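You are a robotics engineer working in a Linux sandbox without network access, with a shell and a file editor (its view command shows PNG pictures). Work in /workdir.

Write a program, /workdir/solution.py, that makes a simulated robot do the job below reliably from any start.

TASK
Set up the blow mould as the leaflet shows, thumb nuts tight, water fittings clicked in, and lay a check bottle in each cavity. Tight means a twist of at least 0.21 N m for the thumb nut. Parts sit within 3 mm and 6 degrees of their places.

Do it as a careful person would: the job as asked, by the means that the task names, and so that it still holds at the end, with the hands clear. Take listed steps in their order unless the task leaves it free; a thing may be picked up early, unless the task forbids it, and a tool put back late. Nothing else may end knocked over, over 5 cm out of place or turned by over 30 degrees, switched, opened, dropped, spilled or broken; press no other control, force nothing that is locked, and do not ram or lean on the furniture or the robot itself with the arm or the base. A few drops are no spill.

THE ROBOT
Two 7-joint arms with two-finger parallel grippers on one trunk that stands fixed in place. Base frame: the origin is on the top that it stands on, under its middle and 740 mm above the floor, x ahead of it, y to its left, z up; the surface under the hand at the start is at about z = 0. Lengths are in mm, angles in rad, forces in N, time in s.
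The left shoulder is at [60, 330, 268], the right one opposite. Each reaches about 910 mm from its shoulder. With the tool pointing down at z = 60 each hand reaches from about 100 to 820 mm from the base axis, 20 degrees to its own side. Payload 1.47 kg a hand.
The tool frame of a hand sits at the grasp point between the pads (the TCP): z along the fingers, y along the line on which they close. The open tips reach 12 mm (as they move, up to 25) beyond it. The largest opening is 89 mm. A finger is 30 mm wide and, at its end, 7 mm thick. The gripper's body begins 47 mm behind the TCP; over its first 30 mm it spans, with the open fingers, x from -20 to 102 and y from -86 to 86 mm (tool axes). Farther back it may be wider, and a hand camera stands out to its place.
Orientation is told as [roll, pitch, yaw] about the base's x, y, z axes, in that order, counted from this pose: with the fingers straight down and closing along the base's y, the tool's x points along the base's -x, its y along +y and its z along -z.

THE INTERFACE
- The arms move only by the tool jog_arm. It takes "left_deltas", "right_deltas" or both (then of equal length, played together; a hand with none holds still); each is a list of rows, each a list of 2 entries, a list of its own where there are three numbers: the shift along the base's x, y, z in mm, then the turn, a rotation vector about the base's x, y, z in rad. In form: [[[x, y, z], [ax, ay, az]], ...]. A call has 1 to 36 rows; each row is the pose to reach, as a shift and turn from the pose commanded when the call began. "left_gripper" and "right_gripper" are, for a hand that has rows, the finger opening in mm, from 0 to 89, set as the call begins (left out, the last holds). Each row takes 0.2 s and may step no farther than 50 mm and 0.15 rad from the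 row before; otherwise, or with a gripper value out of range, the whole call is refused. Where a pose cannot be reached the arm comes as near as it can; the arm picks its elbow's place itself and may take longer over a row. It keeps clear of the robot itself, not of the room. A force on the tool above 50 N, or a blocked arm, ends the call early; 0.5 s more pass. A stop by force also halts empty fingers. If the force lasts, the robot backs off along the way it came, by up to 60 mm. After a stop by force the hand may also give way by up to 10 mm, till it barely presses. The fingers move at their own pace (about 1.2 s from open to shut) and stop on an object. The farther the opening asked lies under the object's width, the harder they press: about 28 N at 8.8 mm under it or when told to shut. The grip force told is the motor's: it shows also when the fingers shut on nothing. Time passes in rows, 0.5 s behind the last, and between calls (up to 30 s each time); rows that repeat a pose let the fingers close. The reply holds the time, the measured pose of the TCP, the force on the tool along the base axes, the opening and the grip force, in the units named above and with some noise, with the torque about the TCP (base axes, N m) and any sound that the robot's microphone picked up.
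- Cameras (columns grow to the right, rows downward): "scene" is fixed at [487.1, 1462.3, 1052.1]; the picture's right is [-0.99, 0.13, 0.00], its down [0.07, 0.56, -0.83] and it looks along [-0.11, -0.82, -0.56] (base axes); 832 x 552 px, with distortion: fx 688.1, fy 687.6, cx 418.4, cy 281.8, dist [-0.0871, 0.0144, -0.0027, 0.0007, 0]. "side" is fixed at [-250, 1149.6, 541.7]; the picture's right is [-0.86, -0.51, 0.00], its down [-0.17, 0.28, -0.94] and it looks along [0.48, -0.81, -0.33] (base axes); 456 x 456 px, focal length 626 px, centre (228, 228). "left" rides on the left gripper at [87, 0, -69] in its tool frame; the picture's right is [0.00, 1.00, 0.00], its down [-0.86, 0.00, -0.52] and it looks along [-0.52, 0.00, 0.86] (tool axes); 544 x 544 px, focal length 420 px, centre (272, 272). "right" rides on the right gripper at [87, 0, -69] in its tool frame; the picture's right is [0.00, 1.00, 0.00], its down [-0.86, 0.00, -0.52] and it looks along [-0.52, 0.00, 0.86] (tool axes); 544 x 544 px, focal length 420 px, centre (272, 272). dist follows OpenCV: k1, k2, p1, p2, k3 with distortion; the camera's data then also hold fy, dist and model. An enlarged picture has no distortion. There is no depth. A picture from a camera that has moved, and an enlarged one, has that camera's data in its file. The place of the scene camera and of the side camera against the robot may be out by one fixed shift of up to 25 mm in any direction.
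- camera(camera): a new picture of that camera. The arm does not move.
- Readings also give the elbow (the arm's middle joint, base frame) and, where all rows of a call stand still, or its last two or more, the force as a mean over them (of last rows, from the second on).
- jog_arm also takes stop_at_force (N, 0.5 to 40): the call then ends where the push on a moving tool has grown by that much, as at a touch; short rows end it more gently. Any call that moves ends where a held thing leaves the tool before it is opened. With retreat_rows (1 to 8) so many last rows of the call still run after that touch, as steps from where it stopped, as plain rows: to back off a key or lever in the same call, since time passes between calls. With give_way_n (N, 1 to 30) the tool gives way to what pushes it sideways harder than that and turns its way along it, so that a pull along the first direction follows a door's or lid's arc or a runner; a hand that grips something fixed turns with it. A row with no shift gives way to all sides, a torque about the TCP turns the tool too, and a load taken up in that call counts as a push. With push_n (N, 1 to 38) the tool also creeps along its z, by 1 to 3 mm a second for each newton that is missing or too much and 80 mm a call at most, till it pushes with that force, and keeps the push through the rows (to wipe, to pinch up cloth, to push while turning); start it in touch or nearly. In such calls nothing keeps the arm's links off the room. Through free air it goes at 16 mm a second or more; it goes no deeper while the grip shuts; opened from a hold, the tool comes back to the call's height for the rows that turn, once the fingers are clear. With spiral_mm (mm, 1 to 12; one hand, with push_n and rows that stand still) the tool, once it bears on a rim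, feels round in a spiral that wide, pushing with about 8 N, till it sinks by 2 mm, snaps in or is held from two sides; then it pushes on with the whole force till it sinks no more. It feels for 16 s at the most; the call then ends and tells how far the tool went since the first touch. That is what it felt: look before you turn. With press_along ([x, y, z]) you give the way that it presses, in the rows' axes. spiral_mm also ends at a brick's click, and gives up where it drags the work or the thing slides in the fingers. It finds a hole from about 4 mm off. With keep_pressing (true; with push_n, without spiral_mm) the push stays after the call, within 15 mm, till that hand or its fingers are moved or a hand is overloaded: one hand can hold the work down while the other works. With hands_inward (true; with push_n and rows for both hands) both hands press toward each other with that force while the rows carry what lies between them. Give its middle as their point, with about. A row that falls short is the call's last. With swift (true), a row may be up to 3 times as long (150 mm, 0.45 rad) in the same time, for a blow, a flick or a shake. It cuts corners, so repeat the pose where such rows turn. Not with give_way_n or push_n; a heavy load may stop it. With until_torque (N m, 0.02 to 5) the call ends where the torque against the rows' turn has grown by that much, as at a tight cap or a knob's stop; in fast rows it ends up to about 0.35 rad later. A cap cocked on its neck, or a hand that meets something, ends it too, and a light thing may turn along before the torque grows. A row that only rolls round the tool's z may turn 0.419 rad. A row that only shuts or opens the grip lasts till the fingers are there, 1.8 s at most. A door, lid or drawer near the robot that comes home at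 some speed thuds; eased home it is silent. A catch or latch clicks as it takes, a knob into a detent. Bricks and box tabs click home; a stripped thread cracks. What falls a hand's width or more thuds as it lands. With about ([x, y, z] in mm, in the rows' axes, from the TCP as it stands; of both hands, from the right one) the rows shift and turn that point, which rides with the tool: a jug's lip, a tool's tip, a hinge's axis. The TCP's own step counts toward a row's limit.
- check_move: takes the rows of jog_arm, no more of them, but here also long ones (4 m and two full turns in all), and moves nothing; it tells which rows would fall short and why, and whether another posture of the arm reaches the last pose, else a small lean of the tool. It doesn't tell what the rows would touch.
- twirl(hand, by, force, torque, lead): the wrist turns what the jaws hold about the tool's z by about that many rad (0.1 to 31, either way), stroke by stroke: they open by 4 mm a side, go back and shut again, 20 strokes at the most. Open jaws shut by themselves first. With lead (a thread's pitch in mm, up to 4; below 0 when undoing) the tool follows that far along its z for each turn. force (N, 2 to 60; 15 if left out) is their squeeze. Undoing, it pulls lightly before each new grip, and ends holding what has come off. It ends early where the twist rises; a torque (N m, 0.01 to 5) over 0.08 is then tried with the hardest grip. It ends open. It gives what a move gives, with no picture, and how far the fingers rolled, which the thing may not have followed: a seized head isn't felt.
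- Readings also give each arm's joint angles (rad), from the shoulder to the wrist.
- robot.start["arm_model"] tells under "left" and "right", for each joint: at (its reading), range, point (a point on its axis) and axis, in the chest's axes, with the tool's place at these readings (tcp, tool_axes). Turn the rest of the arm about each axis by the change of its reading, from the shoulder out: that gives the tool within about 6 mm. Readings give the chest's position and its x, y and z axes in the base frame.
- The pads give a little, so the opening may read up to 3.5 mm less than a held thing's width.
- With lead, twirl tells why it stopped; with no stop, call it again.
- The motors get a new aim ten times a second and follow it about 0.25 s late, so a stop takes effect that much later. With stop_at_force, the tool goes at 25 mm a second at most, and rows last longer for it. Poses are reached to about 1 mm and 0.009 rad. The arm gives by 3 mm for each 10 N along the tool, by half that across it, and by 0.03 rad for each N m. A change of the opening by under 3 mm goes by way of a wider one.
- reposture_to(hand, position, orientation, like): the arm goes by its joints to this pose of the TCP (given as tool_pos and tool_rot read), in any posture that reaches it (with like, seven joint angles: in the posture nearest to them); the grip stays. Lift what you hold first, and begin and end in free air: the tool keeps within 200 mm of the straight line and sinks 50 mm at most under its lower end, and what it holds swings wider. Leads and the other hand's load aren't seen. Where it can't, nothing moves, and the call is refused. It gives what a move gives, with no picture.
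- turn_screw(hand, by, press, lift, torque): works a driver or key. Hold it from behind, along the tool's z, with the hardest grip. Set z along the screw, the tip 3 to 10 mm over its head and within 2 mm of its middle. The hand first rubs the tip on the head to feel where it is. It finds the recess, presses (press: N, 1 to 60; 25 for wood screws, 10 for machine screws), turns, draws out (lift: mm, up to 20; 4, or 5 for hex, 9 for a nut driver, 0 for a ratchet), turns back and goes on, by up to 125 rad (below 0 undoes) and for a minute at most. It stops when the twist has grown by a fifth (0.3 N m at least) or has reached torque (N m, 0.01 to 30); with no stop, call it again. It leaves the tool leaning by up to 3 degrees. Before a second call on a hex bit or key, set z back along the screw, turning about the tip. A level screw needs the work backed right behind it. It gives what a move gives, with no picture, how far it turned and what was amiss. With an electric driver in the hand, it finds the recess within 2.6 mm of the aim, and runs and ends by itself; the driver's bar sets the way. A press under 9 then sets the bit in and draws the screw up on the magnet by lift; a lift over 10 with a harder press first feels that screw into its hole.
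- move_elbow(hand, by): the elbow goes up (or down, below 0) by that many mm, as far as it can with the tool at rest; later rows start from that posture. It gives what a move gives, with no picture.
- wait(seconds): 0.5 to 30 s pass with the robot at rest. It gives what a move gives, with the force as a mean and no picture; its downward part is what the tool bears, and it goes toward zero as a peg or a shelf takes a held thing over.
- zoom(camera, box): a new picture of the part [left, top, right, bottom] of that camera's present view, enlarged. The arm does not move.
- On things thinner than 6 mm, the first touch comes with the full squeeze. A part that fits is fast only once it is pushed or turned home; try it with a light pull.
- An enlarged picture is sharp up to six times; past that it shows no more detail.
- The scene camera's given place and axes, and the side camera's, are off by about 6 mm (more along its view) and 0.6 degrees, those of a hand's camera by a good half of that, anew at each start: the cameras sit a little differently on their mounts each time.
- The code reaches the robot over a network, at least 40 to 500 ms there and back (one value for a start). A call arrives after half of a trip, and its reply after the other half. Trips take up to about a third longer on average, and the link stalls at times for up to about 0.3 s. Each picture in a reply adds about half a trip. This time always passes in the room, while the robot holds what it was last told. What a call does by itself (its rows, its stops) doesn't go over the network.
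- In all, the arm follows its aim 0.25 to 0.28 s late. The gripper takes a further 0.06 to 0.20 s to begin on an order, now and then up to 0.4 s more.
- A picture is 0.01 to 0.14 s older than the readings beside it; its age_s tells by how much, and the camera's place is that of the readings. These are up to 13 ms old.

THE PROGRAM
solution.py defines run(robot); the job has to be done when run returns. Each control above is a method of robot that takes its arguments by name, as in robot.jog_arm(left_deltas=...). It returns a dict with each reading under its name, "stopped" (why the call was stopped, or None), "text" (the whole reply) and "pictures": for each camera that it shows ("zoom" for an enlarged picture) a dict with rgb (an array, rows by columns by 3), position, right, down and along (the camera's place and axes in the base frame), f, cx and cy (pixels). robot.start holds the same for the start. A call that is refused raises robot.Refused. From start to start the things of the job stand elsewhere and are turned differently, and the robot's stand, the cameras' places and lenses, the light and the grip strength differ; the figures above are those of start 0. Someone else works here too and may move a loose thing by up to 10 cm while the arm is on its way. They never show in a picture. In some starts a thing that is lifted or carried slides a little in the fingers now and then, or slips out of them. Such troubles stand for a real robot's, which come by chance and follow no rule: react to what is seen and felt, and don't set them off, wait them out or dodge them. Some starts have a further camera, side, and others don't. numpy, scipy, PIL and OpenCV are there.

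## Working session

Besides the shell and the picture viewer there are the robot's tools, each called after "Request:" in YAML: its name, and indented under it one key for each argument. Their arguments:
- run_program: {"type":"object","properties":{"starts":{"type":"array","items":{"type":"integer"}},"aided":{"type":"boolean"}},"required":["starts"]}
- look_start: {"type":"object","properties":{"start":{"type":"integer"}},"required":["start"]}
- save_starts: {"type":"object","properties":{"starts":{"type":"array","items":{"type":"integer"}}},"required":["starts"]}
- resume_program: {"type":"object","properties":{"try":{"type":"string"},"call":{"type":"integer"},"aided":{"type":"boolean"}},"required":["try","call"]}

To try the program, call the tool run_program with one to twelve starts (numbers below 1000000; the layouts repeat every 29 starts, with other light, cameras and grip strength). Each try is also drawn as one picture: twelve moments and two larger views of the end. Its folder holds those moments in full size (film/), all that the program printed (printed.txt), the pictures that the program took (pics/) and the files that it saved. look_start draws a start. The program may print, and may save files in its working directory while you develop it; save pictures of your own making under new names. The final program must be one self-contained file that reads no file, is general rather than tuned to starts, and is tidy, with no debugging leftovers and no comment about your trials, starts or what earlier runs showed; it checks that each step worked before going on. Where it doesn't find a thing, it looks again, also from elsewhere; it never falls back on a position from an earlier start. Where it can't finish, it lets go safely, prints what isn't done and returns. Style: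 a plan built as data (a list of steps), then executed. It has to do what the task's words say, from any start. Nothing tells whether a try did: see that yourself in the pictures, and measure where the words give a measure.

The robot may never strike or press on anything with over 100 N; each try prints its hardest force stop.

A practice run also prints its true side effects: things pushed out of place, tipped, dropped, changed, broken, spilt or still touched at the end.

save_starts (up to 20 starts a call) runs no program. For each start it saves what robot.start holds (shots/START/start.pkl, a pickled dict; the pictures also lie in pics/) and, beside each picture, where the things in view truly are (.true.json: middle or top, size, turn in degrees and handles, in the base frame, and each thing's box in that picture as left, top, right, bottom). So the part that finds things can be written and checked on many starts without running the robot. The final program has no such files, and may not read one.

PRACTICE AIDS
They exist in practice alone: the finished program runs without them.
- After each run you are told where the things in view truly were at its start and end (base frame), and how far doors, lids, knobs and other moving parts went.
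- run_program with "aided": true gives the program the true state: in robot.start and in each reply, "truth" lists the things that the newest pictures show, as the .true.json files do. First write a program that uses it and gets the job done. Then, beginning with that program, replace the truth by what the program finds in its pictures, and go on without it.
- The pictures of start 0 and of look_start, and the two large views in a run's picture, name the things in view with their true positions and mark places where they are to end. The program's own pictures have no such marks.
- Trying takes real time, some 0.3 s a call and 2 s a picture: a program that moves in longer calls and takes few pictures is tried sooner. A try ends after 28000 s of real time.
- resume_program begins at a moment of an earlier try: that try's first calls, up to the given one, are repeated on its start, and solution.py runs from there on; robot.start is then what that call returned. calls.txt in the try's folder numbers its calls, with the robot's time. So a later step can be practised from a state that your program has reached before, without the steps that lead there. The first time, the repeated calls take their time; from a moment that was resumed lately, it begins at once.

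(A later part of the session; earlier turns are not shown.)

```bash
cd /workdir; cat dev/src/30_fit.py; cat dev/t_grasp.py dev/lib.py dev/x_log.py
```

```text
# ---------------------------------------------------------------- pictures and edge fitting

def in_sight(points, eyes, things):
    """Which points none of the things hides from the eye, or from each point's own eye."""
    seen = np.ones(len(points), bool)
    for thing in things:
        back = inv(thing.pose)
        seen &= ~thing.shape.hides(apply(back, points), apply(back, eyes))
    return seen


def sample(image, pixels):
    return cv2.remap(image, pixels.astype(np.float32), None, cv2.INTER_CUBIC, borderMode=cv2.BORDER_REPLICATE)


def given_pose(picture):
    """The pose that a picture gives for its camera, with the axes right, down and along."""
    axes = np.column_stack([picture["right"], picture["down"], picture["along"]])
    return frame(picture["position"], turn(rotvec(axes)))


@dataclass(eq=False)
class Camera:
    mount: np.ndarray           # its given pose on the tool
    correction: np.ndarray      # and the correction to that
    tint: np.ndarray = None     # the bench's tint in its pictures
    aside: float = 0.0          # how far it shows the jaws aside of the tool's reading


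class View:
    """A picture with the pose of its camera, and what of the robot screens it."""

    def __init__(self, picture, camera, jaws, balls):
        self.given, self.camera, self.rgb = given_pose(picture), camera, picture["rgb"]
        self.f, self.centre = picture["f"], np.array([picture["cx"], picture["cy"]]) - 0.5
        self.tool = self.given @ inv(camera.mount)
        self.screens, self.balls = [Thing(jaws, self.tool @ frame(Y * camera.aside))], balls

    @property
    def pose(self):
        return self.given @ self.camera.correction

    @property
    def eye(self):
        return self.pose[:3, 3]

    def local(self, points):
        return (points - self.eye) @ self.pose[:3, :3]

    def project(self, points):
        p = self.local(points)
        return self.centre + self.f * p[..., :2] / np.maximum(p[..., 2:], 1.0)

    def scale(self, point):
        """Pixels to a mm at that point."""
        return self.f / max(self.local(point)[2], 1.0)

    def ray(self, pixel):
        xy = (np.asarray(pixel, float) - self.centre) / self.f
        return unit(np.concatenate([xy, np.ones_like(xy[..., :1])], -1) @ self.pose[:3, :3].T)

    def on_level(self, pixel, height):
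        ray = self.ray(pixel)
        return self.eye + ray * (height - self.eye[2]) / np.minimum(ray[..., 2:], -1e-3)

    def holds(self, pixels, border=3):
        return ((pixels > border) & (pixels < np.array(self.rgb.shape[1::-1]) - 1 - border)).all(-1)

    def sees(self, points, others=()):
        return self.holds(self.project(points)) & in_sight(points, self.eye, (*self.screens, *others))

    def silhouette(self, things, margin=0.0):
        """The pixels that the things cover, grown by a margin in mm."""
        mask = np.zeros(self.rgb.shape[:2], np.uint8)
        for thing in things:
            for solid in thing.shape.solids:
                corners = apply(thing.pose, solid.corners)
                if self.local(corners)[:, 2].max() > 1:
                    hull = cv2.convexHull(self.project(corners).clip(-9000, 9000).round().astype(np.int32))
                    cv2.fillConvexPoly(mask, hull, 1)
                    cv2.polylines(mask, [hull], True, 1, int(min(1 + 2 * margin * self.scale(corners.mean(0)), 60)))
        return mask > 0

    @property
    def chroma(self):
        logs = np.log(cv2.GaussianBlur(self.rgb.astype(np.float32), (0, 0), 0.8) + 6)
        return logs[..., [0, 2]] - logs[..., 1:2]

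    @property
    @functools.lru_cache(12)
    def colours(self):
        """A mask for each colour, judged against the bench."""
        redder, bluer = np.moveaxis(self.chroma - self.camera.tint, -1, 0)
        cooler = 0.85 * bluer - 0.53 * redder
        red = (redder > 0.3) & (redder > -1.9 * bluer)
        orange = (cooler < -0.27) & (redder > -0.45 * bluer) & ~red
        masks = dict(red=red, orange=orange, brass=(bluer < -0.22) & (redder < -0.45 * bluer),
                     blue=(cooler > 0.55) & (redder < -0.3), grey=(cooler > 0.09) & (cooler < 0.55) & ~red)
        masks["bench"] = np.hypot(redder, bluer) < 0.09
        masks["clear"] = masks["grey"] | masks["bench"]
        return masks

    @functools.lru_cache(10)
    def blurred(self, sigma):
        return cv2.GaussianBlur(np.sqrt(self.rgb.astype(np.float32) + 8) * 20, (0, 0), sigma)

    def tones(self, sigma):
        """The picture smoothed by about sigma, on a scale that lifts the contrast of dark faces, and that sigma."""
        sigma = 0.8 * 1.5 ** round(np.log(max(sigma, 0.8) / 0.8) / np.log(1.5))
        return self.blurred(sigma), sigma

    def visible_edges(self, shape, pose, others=()):
        edges = shape.outline(apply(inv(pose), self.eye))
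        return edges[self.sees(apply(pose, edges[:, :3]), others)]

    def normals(self, edges, pose):
        points = apply(pose, edges[:, :3])
        pixels = self.project(points)
        way = unit(self.project(points + 0.1 * edges[:, 3:] @ pose[:3, :3].T) - pixels)
        return points, pixels, way[:, ::-1] * (1, -1)

    def find_edges(self, pixels, normals, reach):
        """Offset (pixels) and strength (0 to 1) of the likeliest edge across each model point."""
        image, sigma = self.tones(reach / 7)
        offsets = np.linspace(-reach, reach, 29)
        spots = pixels[:, None] + offsets[:, None] * normals[:, None]
        sideways = (normals[:, ::-1] * (1, -1))[:, None] * 1.5 * sigma
        profile = sum(sample(image, spots + k * sideways) for k in (-1, 0, 1)) / 3
        pitch = offsets[1] - offsets[0]
        slope = norm(profile[:, 2:] - profile[:, :-2], axis=2) / (2 * pitch) * np.hypot(sigma, 1)
        before, here, after = slope[:, :-2], slope[:, 1:-1], slope[:, 2:]
        peaks = (here > before) & (here >= after)
        merit = peaks * here / (here + 8) * np.exp(-(offsets[2:-2] / reach) ** 2 * 1.5)
        best = np.arange(len(pixels)), merit.argmax(1)
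        a, b, c = before[best], here[best], after[best]
        offset = offsets[2:-2][best[1]] + pitch * np.clip(0.5 * (a - c) / (a - 2 * b + c - 1e-6), -1, 1)
        return offset, peaks[best] * b ** 2 / (b ** 2 + 9)

    def pulls(self, edges, pose, reach):
        """Each edge point, its gradient (mm across the edge for each mm of shift), its miss and weight."""
        points, pixels, normals = self.normals(edges, pose)
        p = self.local(points)
        scale = self.f / np.median(p[:, 2])
        reach_px = max(reach * scale, 3.0)
        offset, strength = self.find_edges(pixels, normals, reach_px)
        gradient = np.column_stack([normals, -(normals * p[:, :2]).sum(1) / p[:, 2]]) * self.f / p[:, 2:] / scale
        weight = strength / (1 + (offset / (0.25 * reach_px)) ** 2)
        return points, gradient @ self.pose[:3, :3].T, offset / scale, weight


ON_LEVEL = np.diag([9, 9, 0, 0, 0, 0.2])
ANYHOW = np.diag([9, 9, 9, 0.4, 0.4, 0.4])


def scan(shape, pose, candidates, views, slack, others=()):
    """That one of a stack of candidates near a pose whose edges the views show best, to within slack mm."""
    scores = np.zeros(len(candidates))
    for view in views:
        edges = view.visible_edges(shape, pose, others)
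        edges = edges[::1 + len(edges) // 400]
        if len(edges):
            image, sigma = view.tones(slack * view.scale(apply(pose, shape.middle)))
            pixels, across = view.project(apply(candidates, edges[:, :3])), sigma * view.normals(edges, pose)[2]
            step = norm(sample(image, pixels + across) - sample(image, pixels - across), axis=-1)
            scores += (step / (step + 8)).sum(1)
    return candidates[scores.argmax()]


def refine(shape, pose, views, freedom, others=(), reaches=(2.5, 1.6, 1.0, 0.6, 0.4)):
    """Pull a pose onto the pictures' edges. The columns of freedom are its likely shifts and turns."""
    moved = np.zeros(6)
    for reach in reaches:
        seen = [(view, view.visible_edges(shape, pose, others)) for view in views]
        for _ in range(3):
            about = apply(pose, shape.middle)
            lhs, rhs = np.eye(6), -moved
            for view, edges in seen:
                if len(edges) > 5:
                    points, gradient, miss, weight = view.pulls(edges, pose, reach)
                    rows = np.hstack([gradient, np.cross(points - about, gradient)]) @ freedom
                    weight = weight / max(reach, 0.6) ** 2
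                    lhs, rhs = lhs + rows.T @ (rows * weight[:, None]), rhs + rows.T @ (miss * weight)
            step = np.linalg.solve(lhs, rhs)
            moved += step
            step = freedom @ step
            pose = shifted(turned(pose, step[3:], about), step[:3])
    return pose


def agreement(shape, pose, views, others=(), within=0.35):
    """The share of the model's visible edges that the pictures show."""
    votes = [np.zeros(8)]
    for view in views:
        edges = view.visible_edges(shape, pose, others)
        if len(edges):
            _, pixels, normals = view.normals(edges, pose)
            slack = max(within * view.scale(apply(pose, shape.middle)), 0.9)
            offset, strength = view.find_edges(pixels, normals, 3.5 * slack)
            votes.append(strength * np.exp(-0.5 * (offset / slack) ** 2))
    return float(np.concatenate(votes).mean())


def jaws_aside(view):
    """How far a picture shows the jaws to stand aside of the tool's reading."""
    jaws, closing = view.screens.pop(), view.tool[:3, 1]
    near = np.array([shifted(view.tool, closing * y) for y in steps(-3, 3, 0.25)])
    sideways = np.outer([*closing, 0, 0, 0], np.eye(6)[0])
    pose = refine(jaws.shape, scan(jaws.shape, view.tool, near, [view], 0.5), [view], sideways, (), (1.0, 0.6))
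    view.screens.append(jaws)
    return (pose - view.tool)[:3, 3] @ closing


def adjust_camera(shape, pose, views):
    """Fit a camera's mount to its pictures of a level shape. Gives the shape's pose, if enough of them agree."""
    camera, sightings = views[0].camera, []
    for view in views:
        shifts = grid(*[steps(-16, 16, 2)] * 2, [0]) @ view.pose[:3, :3].T
        own = scan(shape, pose, shifted(np.tile(pose, (len(shifts), 1, 1)), shifts), [view], 2)
        own = refine(shape, own, [view], ANYHOW, (), (5, 5, 3, 3, 2, 1.2, 0.8, 0.8))
        marks = view.visible_edges(shape, own)[::10, :3]
        if len(marks) > 15 and agreement(shape, own, [view]) > 0.65:
            sightings.append((view, marks, view.project(apply(own, marks))))

    def misses(p):
        camera.correction = frame(p[:3], turn(p[3:6] / 300))
        trial = pose @ frame((p[6], p[7], 0), turn(Z * p[8] / 300))
        return np.concatenate([0.05 * p] + [(view.project(apply(trial, marks)) - pixels).ravel()
                                            for view, marks, pixels in sightings])

    best = least_squares(misses, np.zeros(9), loss="soft_l1", f_scale=0.4).x
    if len(sightings) < 3 or np.median(abs(misses(best))) > 0.6:
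        return None
    return pose @ frame((best[6], best[7], 0), turn(Z * best[8] / 300))
exec(open('/workdir/dev/lib.py').read())
import re,types
for run in sys.argv[1:]:
    g=Log(run); V=open(glob.glob('/workdir/runs/%s*'%run)[0]+'/verbose.txt').read(); print(run)
    for n,name,p0,p1,room in g.L['grasps']:
        v=g.view(n); th=Thing(ALLK[name],p0); R=g.room(room); R.things.append(th); d=g.L['views'][n]
        rig=types.SimpleNamespace(held=th,room=R,grasp=inv(p0)@v.tool,gap=d['gap'],view=lambda *a:v,tool=lambda:v.tool)
        e=Eyes(rig); t=time.time()
        try: e.check_grasp()
        except Trouble as x: print(n,x); continue
        s=(th.middle-apply(p0,th.shape.middle))@v.tool[:3,:3]; tr=re.search(r'grasp v%d .*?(agree.*)'%n,V)[1]
        print(n,d['hand'][0],'%-12s'%name[:12],'jaws %.1f'%(inv(v.tool)@v.screens[0].pose)[1,3],'slide',s.round(1),'turn %.0f'%(1000*rotvec(th.pose[:3,:3]@p0[:3,:3].T)@v.tool[:3,1]),'agree %.2f'%agreement(th.shape,th.pose,[v],R.besides(th)),'| was',tr[:60])
import sys,time,pickle,glob; sys.path.insert(0,'/workdir/dev')
for _f in sorted(glob.glob('/workdir/dev/src/*.py')): exec(compile(open(_f).read(),_f,'exec'))
from mont import mont,load
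np.set_printoptions(precision=2,suppress=True,linewidth=200)
CORR0={'left':frame([-.64,-3.15,7.04],turn(np.array([1.24,.68,6.39])*1e-3)),'right':frame([-.79,1.54,0],turn(np.array([-.16,.39,-.19])*1e-3))}
def bright(view,s=1): return cv2.resize((255*(view.rgb/255.)**.7).astype(np.uint8),None,fx=s,fy=s)
def draw(view,shape,pose,im=None,col=(0,255,0),others=(),s=1):
    if im is None: im=bright(view,s)
    e=view.visible_edges(shape,pose,others)
    for u in view.project(apply(pose,e[:,:3])): cv2.circle(im,tuple(((u+.5)*s-.5).round().astype(int).tolist()),1,col,-1)
    return im
def startpkl(s): return pickle.load(open(f'/workdir/shots/{s}/start.pkl','rb'))
ALLK={k.name:k for k in (*SMALL_KINDS,BAR,MOULD,TRAY,BAR_REST,LEAFLET,ARM_COLUMN,POLE)}
class Log:
        if not path.endswith('.pkl'): path=sorted(glob.glob('/workdir/runs/%s*'%path))[0]+'/log.pkl'
        s.L=L=pickle.load(open(path,'rb')); s._v={}
        def mount(h):
            m=np.array([inv(d['tool'])@d['given'] for d in L['views'] if d['hand']==h]); m=np.median(m,0); return frame(m[:3,3],turn(rotvec(m[:3,:3])))
        s.cams={h:Camera(*c) if len(c)>=3 else Camera(mount(h),*c) for h,c in L['cameras'].items()}
        s.arms={h:Arm(L['start'],h) for h in HANDS}
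    def view(s,n):
        if n not in s._v:
            d=s.L['views'][n]; g=d['given']
            pic=dict(right=g[:3,0],down=g[:3,1],along=g[:3,2],position=g[:3,3],f=d['f'],cx=d['centre'][0]+.5,cy=d['centre'][1]+.5,rgb=cv2.imdecode(d['rgb'],1))
            s._v[n]=View(pic,s.cams[d['hand']],fingers(round(d['gap'])),d['balls'])
        return s._v[n]
    def room(s,lst=None):
        r=Room(s.arms.values()); r.things=[Thing(ALLK[n],p.copy()) for n,p in (s.L['room'] if lst is None else lst)]; return r
# dev logging hooks
import pickle,time
np.set_printoptions(precision=2,suppress=True,linewidth=200)
LOG={'views':[],'ident':[]}; T0=time.time()
def _slim(v): return dict(rgb=v.rgb,given=v.given,f=v.f,centre=v.centre,hand=v.hand,tool=v.screens[0].pose,gap=v.gap,balls=v.balls)
_view=Rig.view
def _v(self,*a,**k):
    v=_view(self,*a,**k); v.hand=self.hand; v.gap=self.gap; v.n=len(LOG['views']); d=_slim(v); d['rgb']=cv2.imencode('.png',v.rgb)[1]; LOG['views'].append(d); return v
Rig.view=_v
_identify=identify
def identify(kinds,point,views,room):
    t=time.time(); th=_identify(kinds,point,views,room)
    LOG['ident'].append(dict(kinds=[k.name for k in kinds],point=point,views=[v.n for v in views],room=[(x.kind.name,x.pose) for x in room.things],got=th and (th.kind.name,th.pose)))
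    print('  identify#%d'%(len(LOG['ident'])-1),[k.name.split()[-1 if k.name.startswith(('guide','thumb','check','clamp')) else 0] for k in kinds],point.round(),'->',th and '%s %s tilt %.0f merit %.2f'%(th.kind.name,th.middle.round(1),np.degrees(angle(th.pose[:3,:3]@th.kind.rests[0],Z)),th.merit),'%.1fs'%(time.time()-t)); return th
def save(rig):
    LOG['room']=[(x.kind.name,x.pose) for x in rig.room.things]; LOG['cameras']={h:(c.mount,c.correction,c.tint,c.aside) for h,c in rig.cameras.items()}; LOG['start']={k:rig.robot.start[k] for k in('arm_model','chest position')}
    pickle.dump(LOG,open('log.pkl','wb'))
```

```bash
cd /workdir; cat dev/src/20_things.py dev/src/40_arm.py; cat dev/t_tmp.py dev/t_plan.py
```

```text
# ---------------------------------------------------------------- the things of the job

SIDES = (1, -1)
MOULD_TOP, POCKET_FLOOR, POCKET_END, POCKET_Y = 40.0, 24.6, 68.1, 67.9
STUD_X, STUD_TOP, PORT_X, GUIDE_X, HOLE_Y = 68.1, 58.2, -80.0, 28.0, 128.0
INSERT_HEIGHT, INSERT_WIDTH, STEP_HEIGHT = 38.0, 55.9, 15.5

# A way to take hold: the jaws' closing axis, the width, and points that lie midway between the faces.
Hold = namedtuple("Hold", "axis width patch")


@dataclass(eq=False)
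class Kind:
    name: str
    shape: Shape
    colour: str = "grey"
    count: int = 1
    holds: tuple = ()
    likes: tuple = (np.eye(4),)     # the turns that leave it looking the same
    rests: tuple = ()               # its directions that may point up where it is let go, the usual one first
    is_round: bool = False
    berth: float = 0.0              # the room to leave around it


@dataclass(eq=False)
class Thing:
    kind: Kind
    pose: np.ndarray
    views: tuple = ()
    merit: float = 0.0
    placed: bool = False
    rechecked: bool = False     # it was doubted once, and then found in the same place

    @property
    def shape(self):
        return self.kind.shape

    @property
    def middle(self):
        return apply(self.pose, self.shape.middle)

    @property
    def is_level(self):
        """Whether it rests in its usual way."""
        return abs((self.pose[:3, :3] @ self.kind.rests[0])[2] - 1) < 0.003


def bore(low, high, radius, **where):
    """A hole with a rim at each end."""
    return [Cone(low, high, radius, **where), Cone(low - 0.3, high + 0.3, radius, **where)]


def insert_kind(name, colour, block, step, cavity, flat_ends):
    sides, length = (-INSERT_WIDTH / 2, INSERT_WIDTH / 2), 2 * max(map(abs, block))
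    solids = [Box(xs, sides, (0, height)) for xs, height in ((block, INSERT_HEIGHT), (step, STEP_HEIGHT)) if xs]
    where = dict(at=Z * INSERT_HEIGHT, axis=X)
    mouths = [Cone(x - 0.3, x + 0.3, r, **where) for x, r in cavity if x in block]
    lips = [line((a, s * r, INSERT_HEIGHT), (b, s * q, INSERT_HEIGHT), 2)
            for (a, r), (b, q) in zip(cavity, cavity[1:]) for s in SIDES]
    across = grid(steps(*block, 2), [0], steps(0, INSERT_HEIGHT, 2))
    along = grid([0], steps(*sides, 2), steps(0, STEP_HEIGHT - 1, 2))
    holds = tuple(hold for s in SIDES for hold in (Hold(s * Y, INSERT_WIDTH, across), Hold(s * X, length, along)))
    likes = (np.eye(4),) if step else (np.eye(4), frame(axes=turn(Z * np.pi)))
    return Kind(name, Shape(solids, lathe(cavity, **where) + mouths, lips), colour, 2, holds, likes,
                (Z, *(-end for end in flat_ends)))


def round_kind(name, colour, count, profile, hollows, gripped, width, rests, **looks):
    holds = (Hold(Y, width, grid([0], [0], steps(*gripped, 1))),)
    likes = tuple(frame(axes=turn(Z * t)) for t in np.arange(24) * np.pi / 12)
    return Kind(name, Shape(lathe(profile), hollows, **{"pitch": 1.0, **looks}), colour, count, holds, likes,
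                rests, True)


def fitting_kind(colour):
    profile = [(0, 3.8), (0.9, 4.7), (11, 4.7), (11, 8.87), (16, 8.87), (16, 8.45), (35.9, 8.45)]
    return round_kind(f"{colour} water fitting", colour, 1, profile, bore(20, 35.9, 2.9), (17, 35), 17.0, (Z, X))


def mould_shape():
    solids = [Box((-100, 100), (-150, 150), (0, MOULD_TOP)), Box((-70, 70), (-170, 170), (0, 8))]
    hollows, marks = [], []
    for s in SIDES:
        solids += lathe([(MOULD_TOP, 3.8), (STUD_TOP - 1.7, 3.8), (STUD_TOP, 2.9)], at=(s * STUD_X, 0, 0))
        solids += [Cone(8, 12.5, 7.3, at=(x, s * 161, 0)) for x in (-50, 50)]
        across = (s * POCKET_Y - 28.5, s * POCKET_Y + 28.5)
        hollows += [Box((-POCKET_END, POCKET_END), across, (POCKET_FLOOR, z)) for z in (MOULD_TOP, MOULD_TOP + 1)]
        for x, radius in ((GUIDE_X, 6.1), (-GUIDE_X, 6.1), (PORT_X, 5.1)):
            hollows += bore(25, MOULD_TOP, radius, at=(x, s * HOLE_Y, 0))
        marks += [ring(np.array([PORT_X, s * HOLE_Y, MOULD_TOP]), radius, 2) for radius in (9.5, 13.8)]
    return Shape(solids, hollows, marks, pitch=3.0)


def tray_shape():
    solids = [Box((-120, 120), (-105, 105), (0, 18))]
    solids += [Box((40, 84), (y - 2.6, y + 2.6), (18, 24.5)) for y in (-59, -21, 21, 59)]
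    solids += [Cone(18, 26, 2.7, at=(-80, y, 0)) for y in (26, 78)]
    holes = [(-24.5, y, 6.2) for y in (-78, -26, 26, 78)] + [(-80, y, 5.2) for y in (-78, -26)]
    return Shape(solids, [c for x, y, r in holes for c in bore(6, 18, r, at=(x, y, 0))], pitch=3.0)


BASE = insert_kind("base insert", "orange", (-2.86, 18.85), (-18.85, -2.86),
                   [(10.7, 0), (10.7, 19.5), (15.3, 24), (18.85, 24)], [X])
NECK = insert_kind("neck insert", "grey", (-23.35, 7.4), (7.4, 23.35),
                   [(-23.35, 24.3), (-14.9, 17), (4.25, 17), (4.25, 10.9), (7.4, 10.9)], [-X])
BODY = insert_kind("body insert", "grey", (-24.9, 24.9), None, [(-24.9, 23.9), (24.9, 23.9)], [X, -X])
BAR = Kind("clamp bar", Shape([Box((-15, 15), (-105, 105), (-4, 4))], bore(-4, 4, 4.9), pitch=3.0), "grey", 2,
           (Hold(X, 30.0, grid([0], steps(-16, 16, 2), steps(-4, 4, 1))),),
           tuple(frame(axes=turn(axis * np.pi)) for axis in (0 * Z, X, Y, Z)), (Z, -Z))
NUT = round_kind("thumb nut", "brass", 2, [(0, 8), (4, 8), (4, 13.7), (14, 13.7)], bore(0, 14, 4.4),
                 (4, 14), 27.4, (Z, unit(Z + X), X, -Z))
PIN = round_kind("guide pin", "grey", 2, [(0, 4.8), (1, 5.8), (12.8, 5.8), (12.8, 9.9), (16.8, 9.9), (16.8, 6.95),
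                                          (51.5, 6.95), (55.2, 4.7)], [], (18, 51), 14.0, (Z, X))
BUSH = round_kind("guide bush", "brass", 2, [(0, 4.8), (1.1, 5.85), (12.9, 5.85), (12.9, 9.9), (34.9, 9.9)],
                  bore(15, 34.9, 7.25), (13, 35), 20.0, (Z, X))
BLUE, RED = fitting_kind("blue"), fitting_kind("red")
BOTTLE = round_kind("check bottle", "clear", 2, [(0, 19), (4.6, 23.2), (58.9, 23.2), (65.5, 16.6), (84.5, 16.6)], [],
                    (15, 55), 46.7, (X,), pitch=2.0, clear=True)
SMALL_KINDS = (BASE, NECK, BODY, NUT, PIN, BUSH, BLUE, RED, BOTTLE)

MOULD = Kind("mould", mould_shape())
TRAY = Kind("tray", tray_shape())
BAR_REST = Kind("bar rest", Shape([Box((-55, 55), (s * 65, s * 75), (0, 12)) for s in SIDES]
                                  + [Box((-5.5, 5.5), (-65, 65), (0, 5))], pitch=3.0))
LEAFLET = Kind("leaflet", Shape([Box((0, 3), (-210, 210), (0, 300))], pitch=8.0), berth=4)
LEAFLET_LEAN = turn(Y * np.radians(30))
ARM_COLUMN = Kind("arm column", Shape([Cone(0, 9, 63), Cone(9, 268, 46), Box((-112, -40), (-26, 26), (12, 56))],
                                      pitch=8.0), berth=4)
POLE = Kind("camera pole", Shape([Cone(0, 55, 49), Cone(55, 90, 36), Box((-130, 66), (-32, 32), (85, 110)),
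                                  Box((-75, 20), (-20, 20), (110, 350)), Box((-170, -25), (-20, 20), (350, 900))],
                                 pitch=8.0), berth=9)
# ---------------------------------------------------------------- the arms' build

HAND_DOWN = np.diag([-1.0, 1.0, -1.0])
CAMERA = frame((87, 0, -69), np.array([[0, 1, 0], [-0.8551, 0, -0.5185], [-0.5185, 0, 0.8551]]).T)
FOCAL, PIXELS = 420.0, 544
PAD_HALF_WIDTH, PAD_LENGTH, WIDEST = 15.5, 38.0, 89.0
SWIVELS = np.array([0, 0.5, -0.5, 1.0, -1.0, 1.5, -1.5])

# The links of the right arm with all joints at zero: joint, radius, and a path from the base's axis.
LINKS = ((1, 50, [(0, 0, 268), (0, 95, 268), (0, 85, 330), (0, 0, 430)]),
         (2, 47, [(0, 0, 460), (52, 0, 561)]),
         (3, 45, [(52, -75, 561), (-25, 0, 680)]),
         (4, 45, [(-25, 0, 720), (-25, -45, 830), (-25, -55, 903), (-25, 25, 903)]),
         (5, 40, [(-25, 0, 903), (-101, 0, 895), (-101, 0, 985)]))


def tip(gap):
    """How far the finger tips reach beyond the TCP."""
    return np.sqrt(55 ** 2 - (gap / 2 - 9) ** 2) - 30


@functools.cache
def fingers(gap):
    y, z = gap / 2, tip(gap)
    return Kind("fingers", Shape([box for s in SIDES for box in (
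        Box((-PAD_HALF_WIDTH, PAD_HALF_WIDTH), (s * y, s * (y + 7)), (z - 40, z)),
        Box((-8, 8), (s * y, s * (y + 12.5)), (z - 40, z - 8)),
        Box((-13, 13), (s * (y + 1), s * (y + 17)), (z - 54, z - 38)),
        Box((-13, 13), (s * (y + 17), s * (y + 30)), (z - 75, z - 48)),
        Box((-13, 13), (s * (y + 30), s * max(y + 43, 52)), (z - 85, z - 58)))], pitch=3.0))


PALM = Shape([Box((-20, 32), (-52, 52), (-100, -46)), Box((-35, 38), (-52, 52), (-155, -100)),
              Box((76, 112), (-13, 13), (-98, -65)), Box((38, 90), (-10, 10), (-128, -92)),
              Box((-56, -32), (-15, 15), (-118, -82))], pitch=8.0)
PALM_BALLS = np.array([(5, -25, -75, 31), (5, 25, -75, 31), (0, -20, -125, 39), (0, 20, -125, 39),
                       (94, 0, -82, 23), (60, 0, -108, 15), (-42, 0, -100, 20), (0, 0, -15, 22)], float)
COLUMNS = np.array([(60.0, 330.0, 0.0), (60.0, -330.0, 0.0)])
COLUMN_BALLS = np.array([(16, 0, 64, 60), (10, 0, 119, 53), (3, 0, 148, 62), (6, 0, 193, 55), (0, 0, 245, 56)])


def column_clearance(tools, gap):
    """How much nearer the robot would let a hand come to an arm's column, for a stack of poses."""
    y, z = gap / 2, tip(gap)
    half = np.array([(0, y - 2, z - 17, 31), (0, y + 32, z - 74, 21), (0, 58, -45, 19), (6, 20, -68, 45),
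                     (-21, 0, -107, 45), (107, 12, -82, 12), (-54, 15, -83, 12), (0, 0, -200, 40)])
    hand = np.vstack([half, half * (1, -1, 1, 1)])
    apart = apply(tools, hand[:, :3])[:, :, None, None] - (COLUMNS[:, None] + COLUMN_BALLS[:, :3])
    return (norm(apart, axis=-1) - hand[:, 3, None, None] - COLUMN_BALLS[:, 3]).min((1, 2, 3))


def off_columns(tools, reach):
    """A level direction away from the arms' columns that fades out at reach mm from them."""
    away = (tools[..., None, :3, 3] - COLUMNS) * (1, 1, 0)
    return (unit(away) * np.clip((reach - norm(away, axis=-1, keepdims=True)) / 80, 0, 1)).sum(-2)


def joint_line(a, b, pitch):
    """Evenly spaced postures from one to another, no more than pitch apart."""
    return np.linspace(a, b, 2 + int(abs(np.subtract(a, b) / pitch).max()))


class Arm:
    """Kinematics for stacks of joint angles."""

    def __init__(self, start, hand):
        model = start["arm_model"][hand]
        chest = np.array(start["chest position"])
        self.limits, self.points, self.axes = np.array(model["range"]), model["point"] + chest, unit(model["axis"])
        self.tool = frame(model["tcp"] + chest, turn(rotvec(np.transpose(model["tool_axes"]))))
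        links, self.tool = self.links(-np.array(model["at"]))
        self.points, self.axes = self.joints(links)
        self.base = self.points[0] * (1, 1, 0)
        self.mirror = np.where(np.arange(7) % 2, 1, np.sign(self.axes[0, 2]))
        balls = [(joint, radius, a + t * (np.subtract(b, a))) for joint, radius, path in LINKS
                 for a, b in zip(path, path[1:]) for t in steps(0, 1, 45 / norm(np.subtract(b, a)))]
        self.ball_joints = np.array([b[0] for b in balls] + [6] * len(PALM_BALLS))
        self.ball_radii = np.array([b[1] for b in balls] + list(PALM_BALLS[:, 3]))
        self.ball_points = np.vstack([self.base + np.array([b[2] for b in balls]) * (1, self.mirror[0], 1),
                                      apply(self.tool, PALM_BALLS[:, :3])])
        apart = self.ball_joints - self.ball_joints[:, None]
        self.ball_pairs = np.nonzero((apart >= 3) | ((apart == 2) & (self.ball_joints[:, None] == 4)))

    def links(self, q):
        """How each link is moved from where it is with all joints at zero, and the tool's pose."""
        moves = np.zeros((*q.shape, 4, 4))
        spins = turn((q[..., None] * self.axes).reshape(-1, 3)).reshape(*q.shape, 3, 3)
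        moves[..., :3, :3], moves[..., 3, 3] = spins, 1
        moves[..., :3, 3] = self.points - (spins @ self.points[..., None])[..., 0]
        for i in range(1, 7):
            moves[..., i, :, :] = moves[..., i - 1, :, :] @ moves[..., i, :, :]
        return moves, moves[..., 6, :, :] @ self.tool

    def joints(self, links):
        spins = links[..., :3, :3]
        return (spins @ self.points[..., None])[..., 0] + links[..., :3, 3], (spins @ self.axes[..., None])[..., 0]

    def pose(self, q):
        return self.links(q)[1]

    def balls(self, q):
        """The centres of the balls that stand for the arm and the hand."""
        links = self.links(q)[0][..., self.ball_joints, :, :]
        return (links[..., :3, :3] @ self.ball_points[..., None])[..., 0] + links[..., :3, 3]

    def own_clearance(self, balls):
        a, b = self.ball_pairs
        return (norm(balls[..., a, :] - balls[..., b, :], axis=-1) - self.ball_radii[a] - self.ball_radii[b]).min(-1)

    def solve(self, poses, q):
        """Joint angles for the poses, found from q with its third angle kept, and which of them are usable."""
        q, free = q.copy(), [0, 1, 3, 4, 5, 6]
        active = np.arange(len(q))
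        for _ in range(30):
            links, tools = self.links(q[active])
            miss = np.hstack([(poses[active, :3, 3] - tools[:, :3, 3]) / 300,
                              rotvec(poses[active, :3, :3] @ tools[:, :3, :3].transpose(0, 2, 1))])
            points, axes = self.joints(links)
            rows = np.concatenate([np.cross(axes, tools[:, None, :3, 3] - points) / 300, axes], -1)[:, free]
            step = np.linalg.solve(rows @ rows.transpose(0, 2, 1) + 1e-3 * np.eye(6), rows @ miss[..., None])[..., 0]
            q[active[:, None], free] += step / np.maximum(1, abs(step).max(1, keepdims=True) / 0.5)
            active = active[norm(miss, axis=1) > 2e-3]
            if not len(active):
                break
        q[:, [0, 4, 6]] = (q[:, [0, 4, 6]] + np.pi) % (2 * np.pi) - np.pi
        usable = ((q > self.limits[:, 0] + 0.06) & (q < self.limits[:, 1] - 0.06)).all(1) & (q[:, 3] > 0.6)
        usable[active] = False
        return q, usable

    def seeds(self, poses, swivel):
        """Joint angles from which to solve: elbow up, the arm turned toward the wrist."""
        wrist = poses[:, :3, 3] - 247 * poses[:, :3, 2] - self.base
        azimuth = np.arctan2(wrist[:, 1], wrist[:, 0])
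        q = np.tile([0, -0.1, swivel, 1.9, 0, 1.3, 0], (len(poses), 1))
        q[:, 0] = azimuth - swivel
        left = rotvec(self.pose(q * self.mirror)[:, :3, :3].transpose(0, 2, 1) @ poses[:, :3, :3])
        q[:, 6] = left[:, 2]
        return q * self.mirror
exec(open('/workdir/dev/lib.py').read())
class Rob:
    def __init__(s,l): s.start=startpkl(l)
def show(m,th):
    a,b=m.start.place@m.grip.pose,m.end.place@m.grip.pose
    return '%s c%.1f(%.1f %.1f %.1f) tilt %.0f->%.0f open %.0f tcp %s end %s'%(m.hand[0],m.cost,m.grip.cost,m.start.cost,m.end.cost,np.degrees(np.arccos(-a[2,2]*.99999)),np.degrees(np.arccos(-b[2,2]*.99999)),m.start.opening-m.grip.width,(m.grip.pose[:3,3]+tip(m.grip.width)*m.grip.pose[:3,2]).round(0),m.end.place[:3,3].round(0))
def setup(run,snap):
    g=Log(run); l=int(run.split('start')[1])%29; d=pickle.load(open('/workdir/runs/%s/snap%d.pkl'%(run,snap),'rb'))
    rig=Rig(Rob(l)); rig.arms=g.arms; rig.room=g.room([(n,p) for n,p,_,_ in d['room']]); eyes=Eyes(rig); eyes.bench=d['bench']; eyes.mould=rig.room.all_of(MOULD)[0]
    return rig,eyes,Planner(rig,eyes)
if __name__=='__main__':
    rig,eyes,P=setup('028_start14',401)
    for t in rig.room.things: print(t.kind.name,t.middle.round(0),round(np.degrees(yaw_of(t.pose))))
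    th=min(rig.room.all_of(NUT),key=lambda t:norm(t.middle-(152,-301,7)))
    starts=squared(th)@np.array(NUT.likes); print(th.pose)
    import collections; st=collections.Counter(); t=time.time()
    for grip in grips(NUT):
        c,o=P.elbow_room(th,grip,starts,(7,4.5,3))
        if not np.isfinite(c.min()): st['room']+=1; continue
        if not fits_in_hand(NUT,grip): st['fit']+=1; continue
        r=[P.best_stop(h,th,grip,starts,c,o).cost for h in HANDS]
        tl=starts[c.argmin()]@grip.pose
        print('grip %.1f'%grip.cost,'tip',(grip.pose[:3,3]+tip(grip.width)*grip.pose[:3,2]).round(0),'tilt %.0f'%np.degrees(np.arccos(-tl[2,2])),'n',np.isfinite(c).sum(),'c %.1f'%c.min(),np.round(r,1),'z',tl[:3,2],'x',tl[:3,0])
    print(st,time.time()-t)
exec(open('/workdir/dev/lib.py').read())
class Rob:
    def __init__(s,l): s.start=startpkl(l)
def show(m,th):
    a,b=m.start.place@m.grip.pose,m.end.place@m.grip.pose
    return '%s c%.1f(%.1f %.1f %.1f) tilt %.0f->%.0f open %.0f tcp %s end %s'%(m.hand[0],m.cost,m.grip.cost,m.start.cost,m.end.cost,np.degrees(np.arccos(-a[2,2]*.99999)),np.degrees(np.arccos(-b[2,2]*.99999)),m.start.opening-m.grip.width,(m.grip.pose[:3,3]+tip(m.grip.width)*m.grip.pose[:3,2]).round(0),m.end.place[:3,3].round(0))
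quiet=sys.argv[1]=='q'
for run in sys.argv[1+quiet:]:
    g=Log(run); l=int(glob.glob('/workdir/runs/%s*'%run)[0].split('start')[1])%29
    rig=Rig(Rob(l)); rig.arms=g.arms; rig.room=g.room(g.L.get('surveyed')); eyes=Eyes(rig); eyes.bench=g.L['bench'] if 'bench' in g.L else np.array([[-50,-600],[650,700.]]); P=Planner(rig,eyes); room=rig.room; eyes.mould=room.all_of(MOULD)[0]
    mould=room.all_of(MOULD)[0]; print('==',run); T=time.time()
    for st in PLAN:
        c=[t for t in room.all_of(st.kind) if not t.placed]
        if not c: continue
        goal=mould.pose@st.place; th=min(c,key=lambda t:norm(t.middle-goal[:3,3])); t=time.time()
        ends=shifted(goal,Z*st.drop)@np.array(st.kind.likes); ms=[]; p0=th.pose
        for _ in range(3):
            m=P.direct(th,ends,st.kind is NUT)
            if m: ms.append(m); break
            try: m=P.by_way_of_bench(th)
            except Trouble: ms=[]; break
            ms.append(m); th.pose=m.end.place
            if st.kind is NUT and .5<th.pose[2,2]<.9: th.pose=frame(th.pose[:3,3]*(1,1,0))
        th.pose=p0
        if not quiet or len(ms)!=1 or ms[0].cost>5 or time.time()-t>15: print('%-12s'%st.kind.name[:12],th.middle.round(0),'%.0f'%np.degrees(angle(th.pose[:3,:3]@th.kind.rests[0],Z)),'%.1fs'%(time.time()-t),' || '.join(show(m,th) for m in ms) or 'NONE',flush=True)
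        th.pose=goal; th.placed=True
        if ms: rig.hand=ms[-1].hand
    print('   %.0fs'%(time.time()-T))
```

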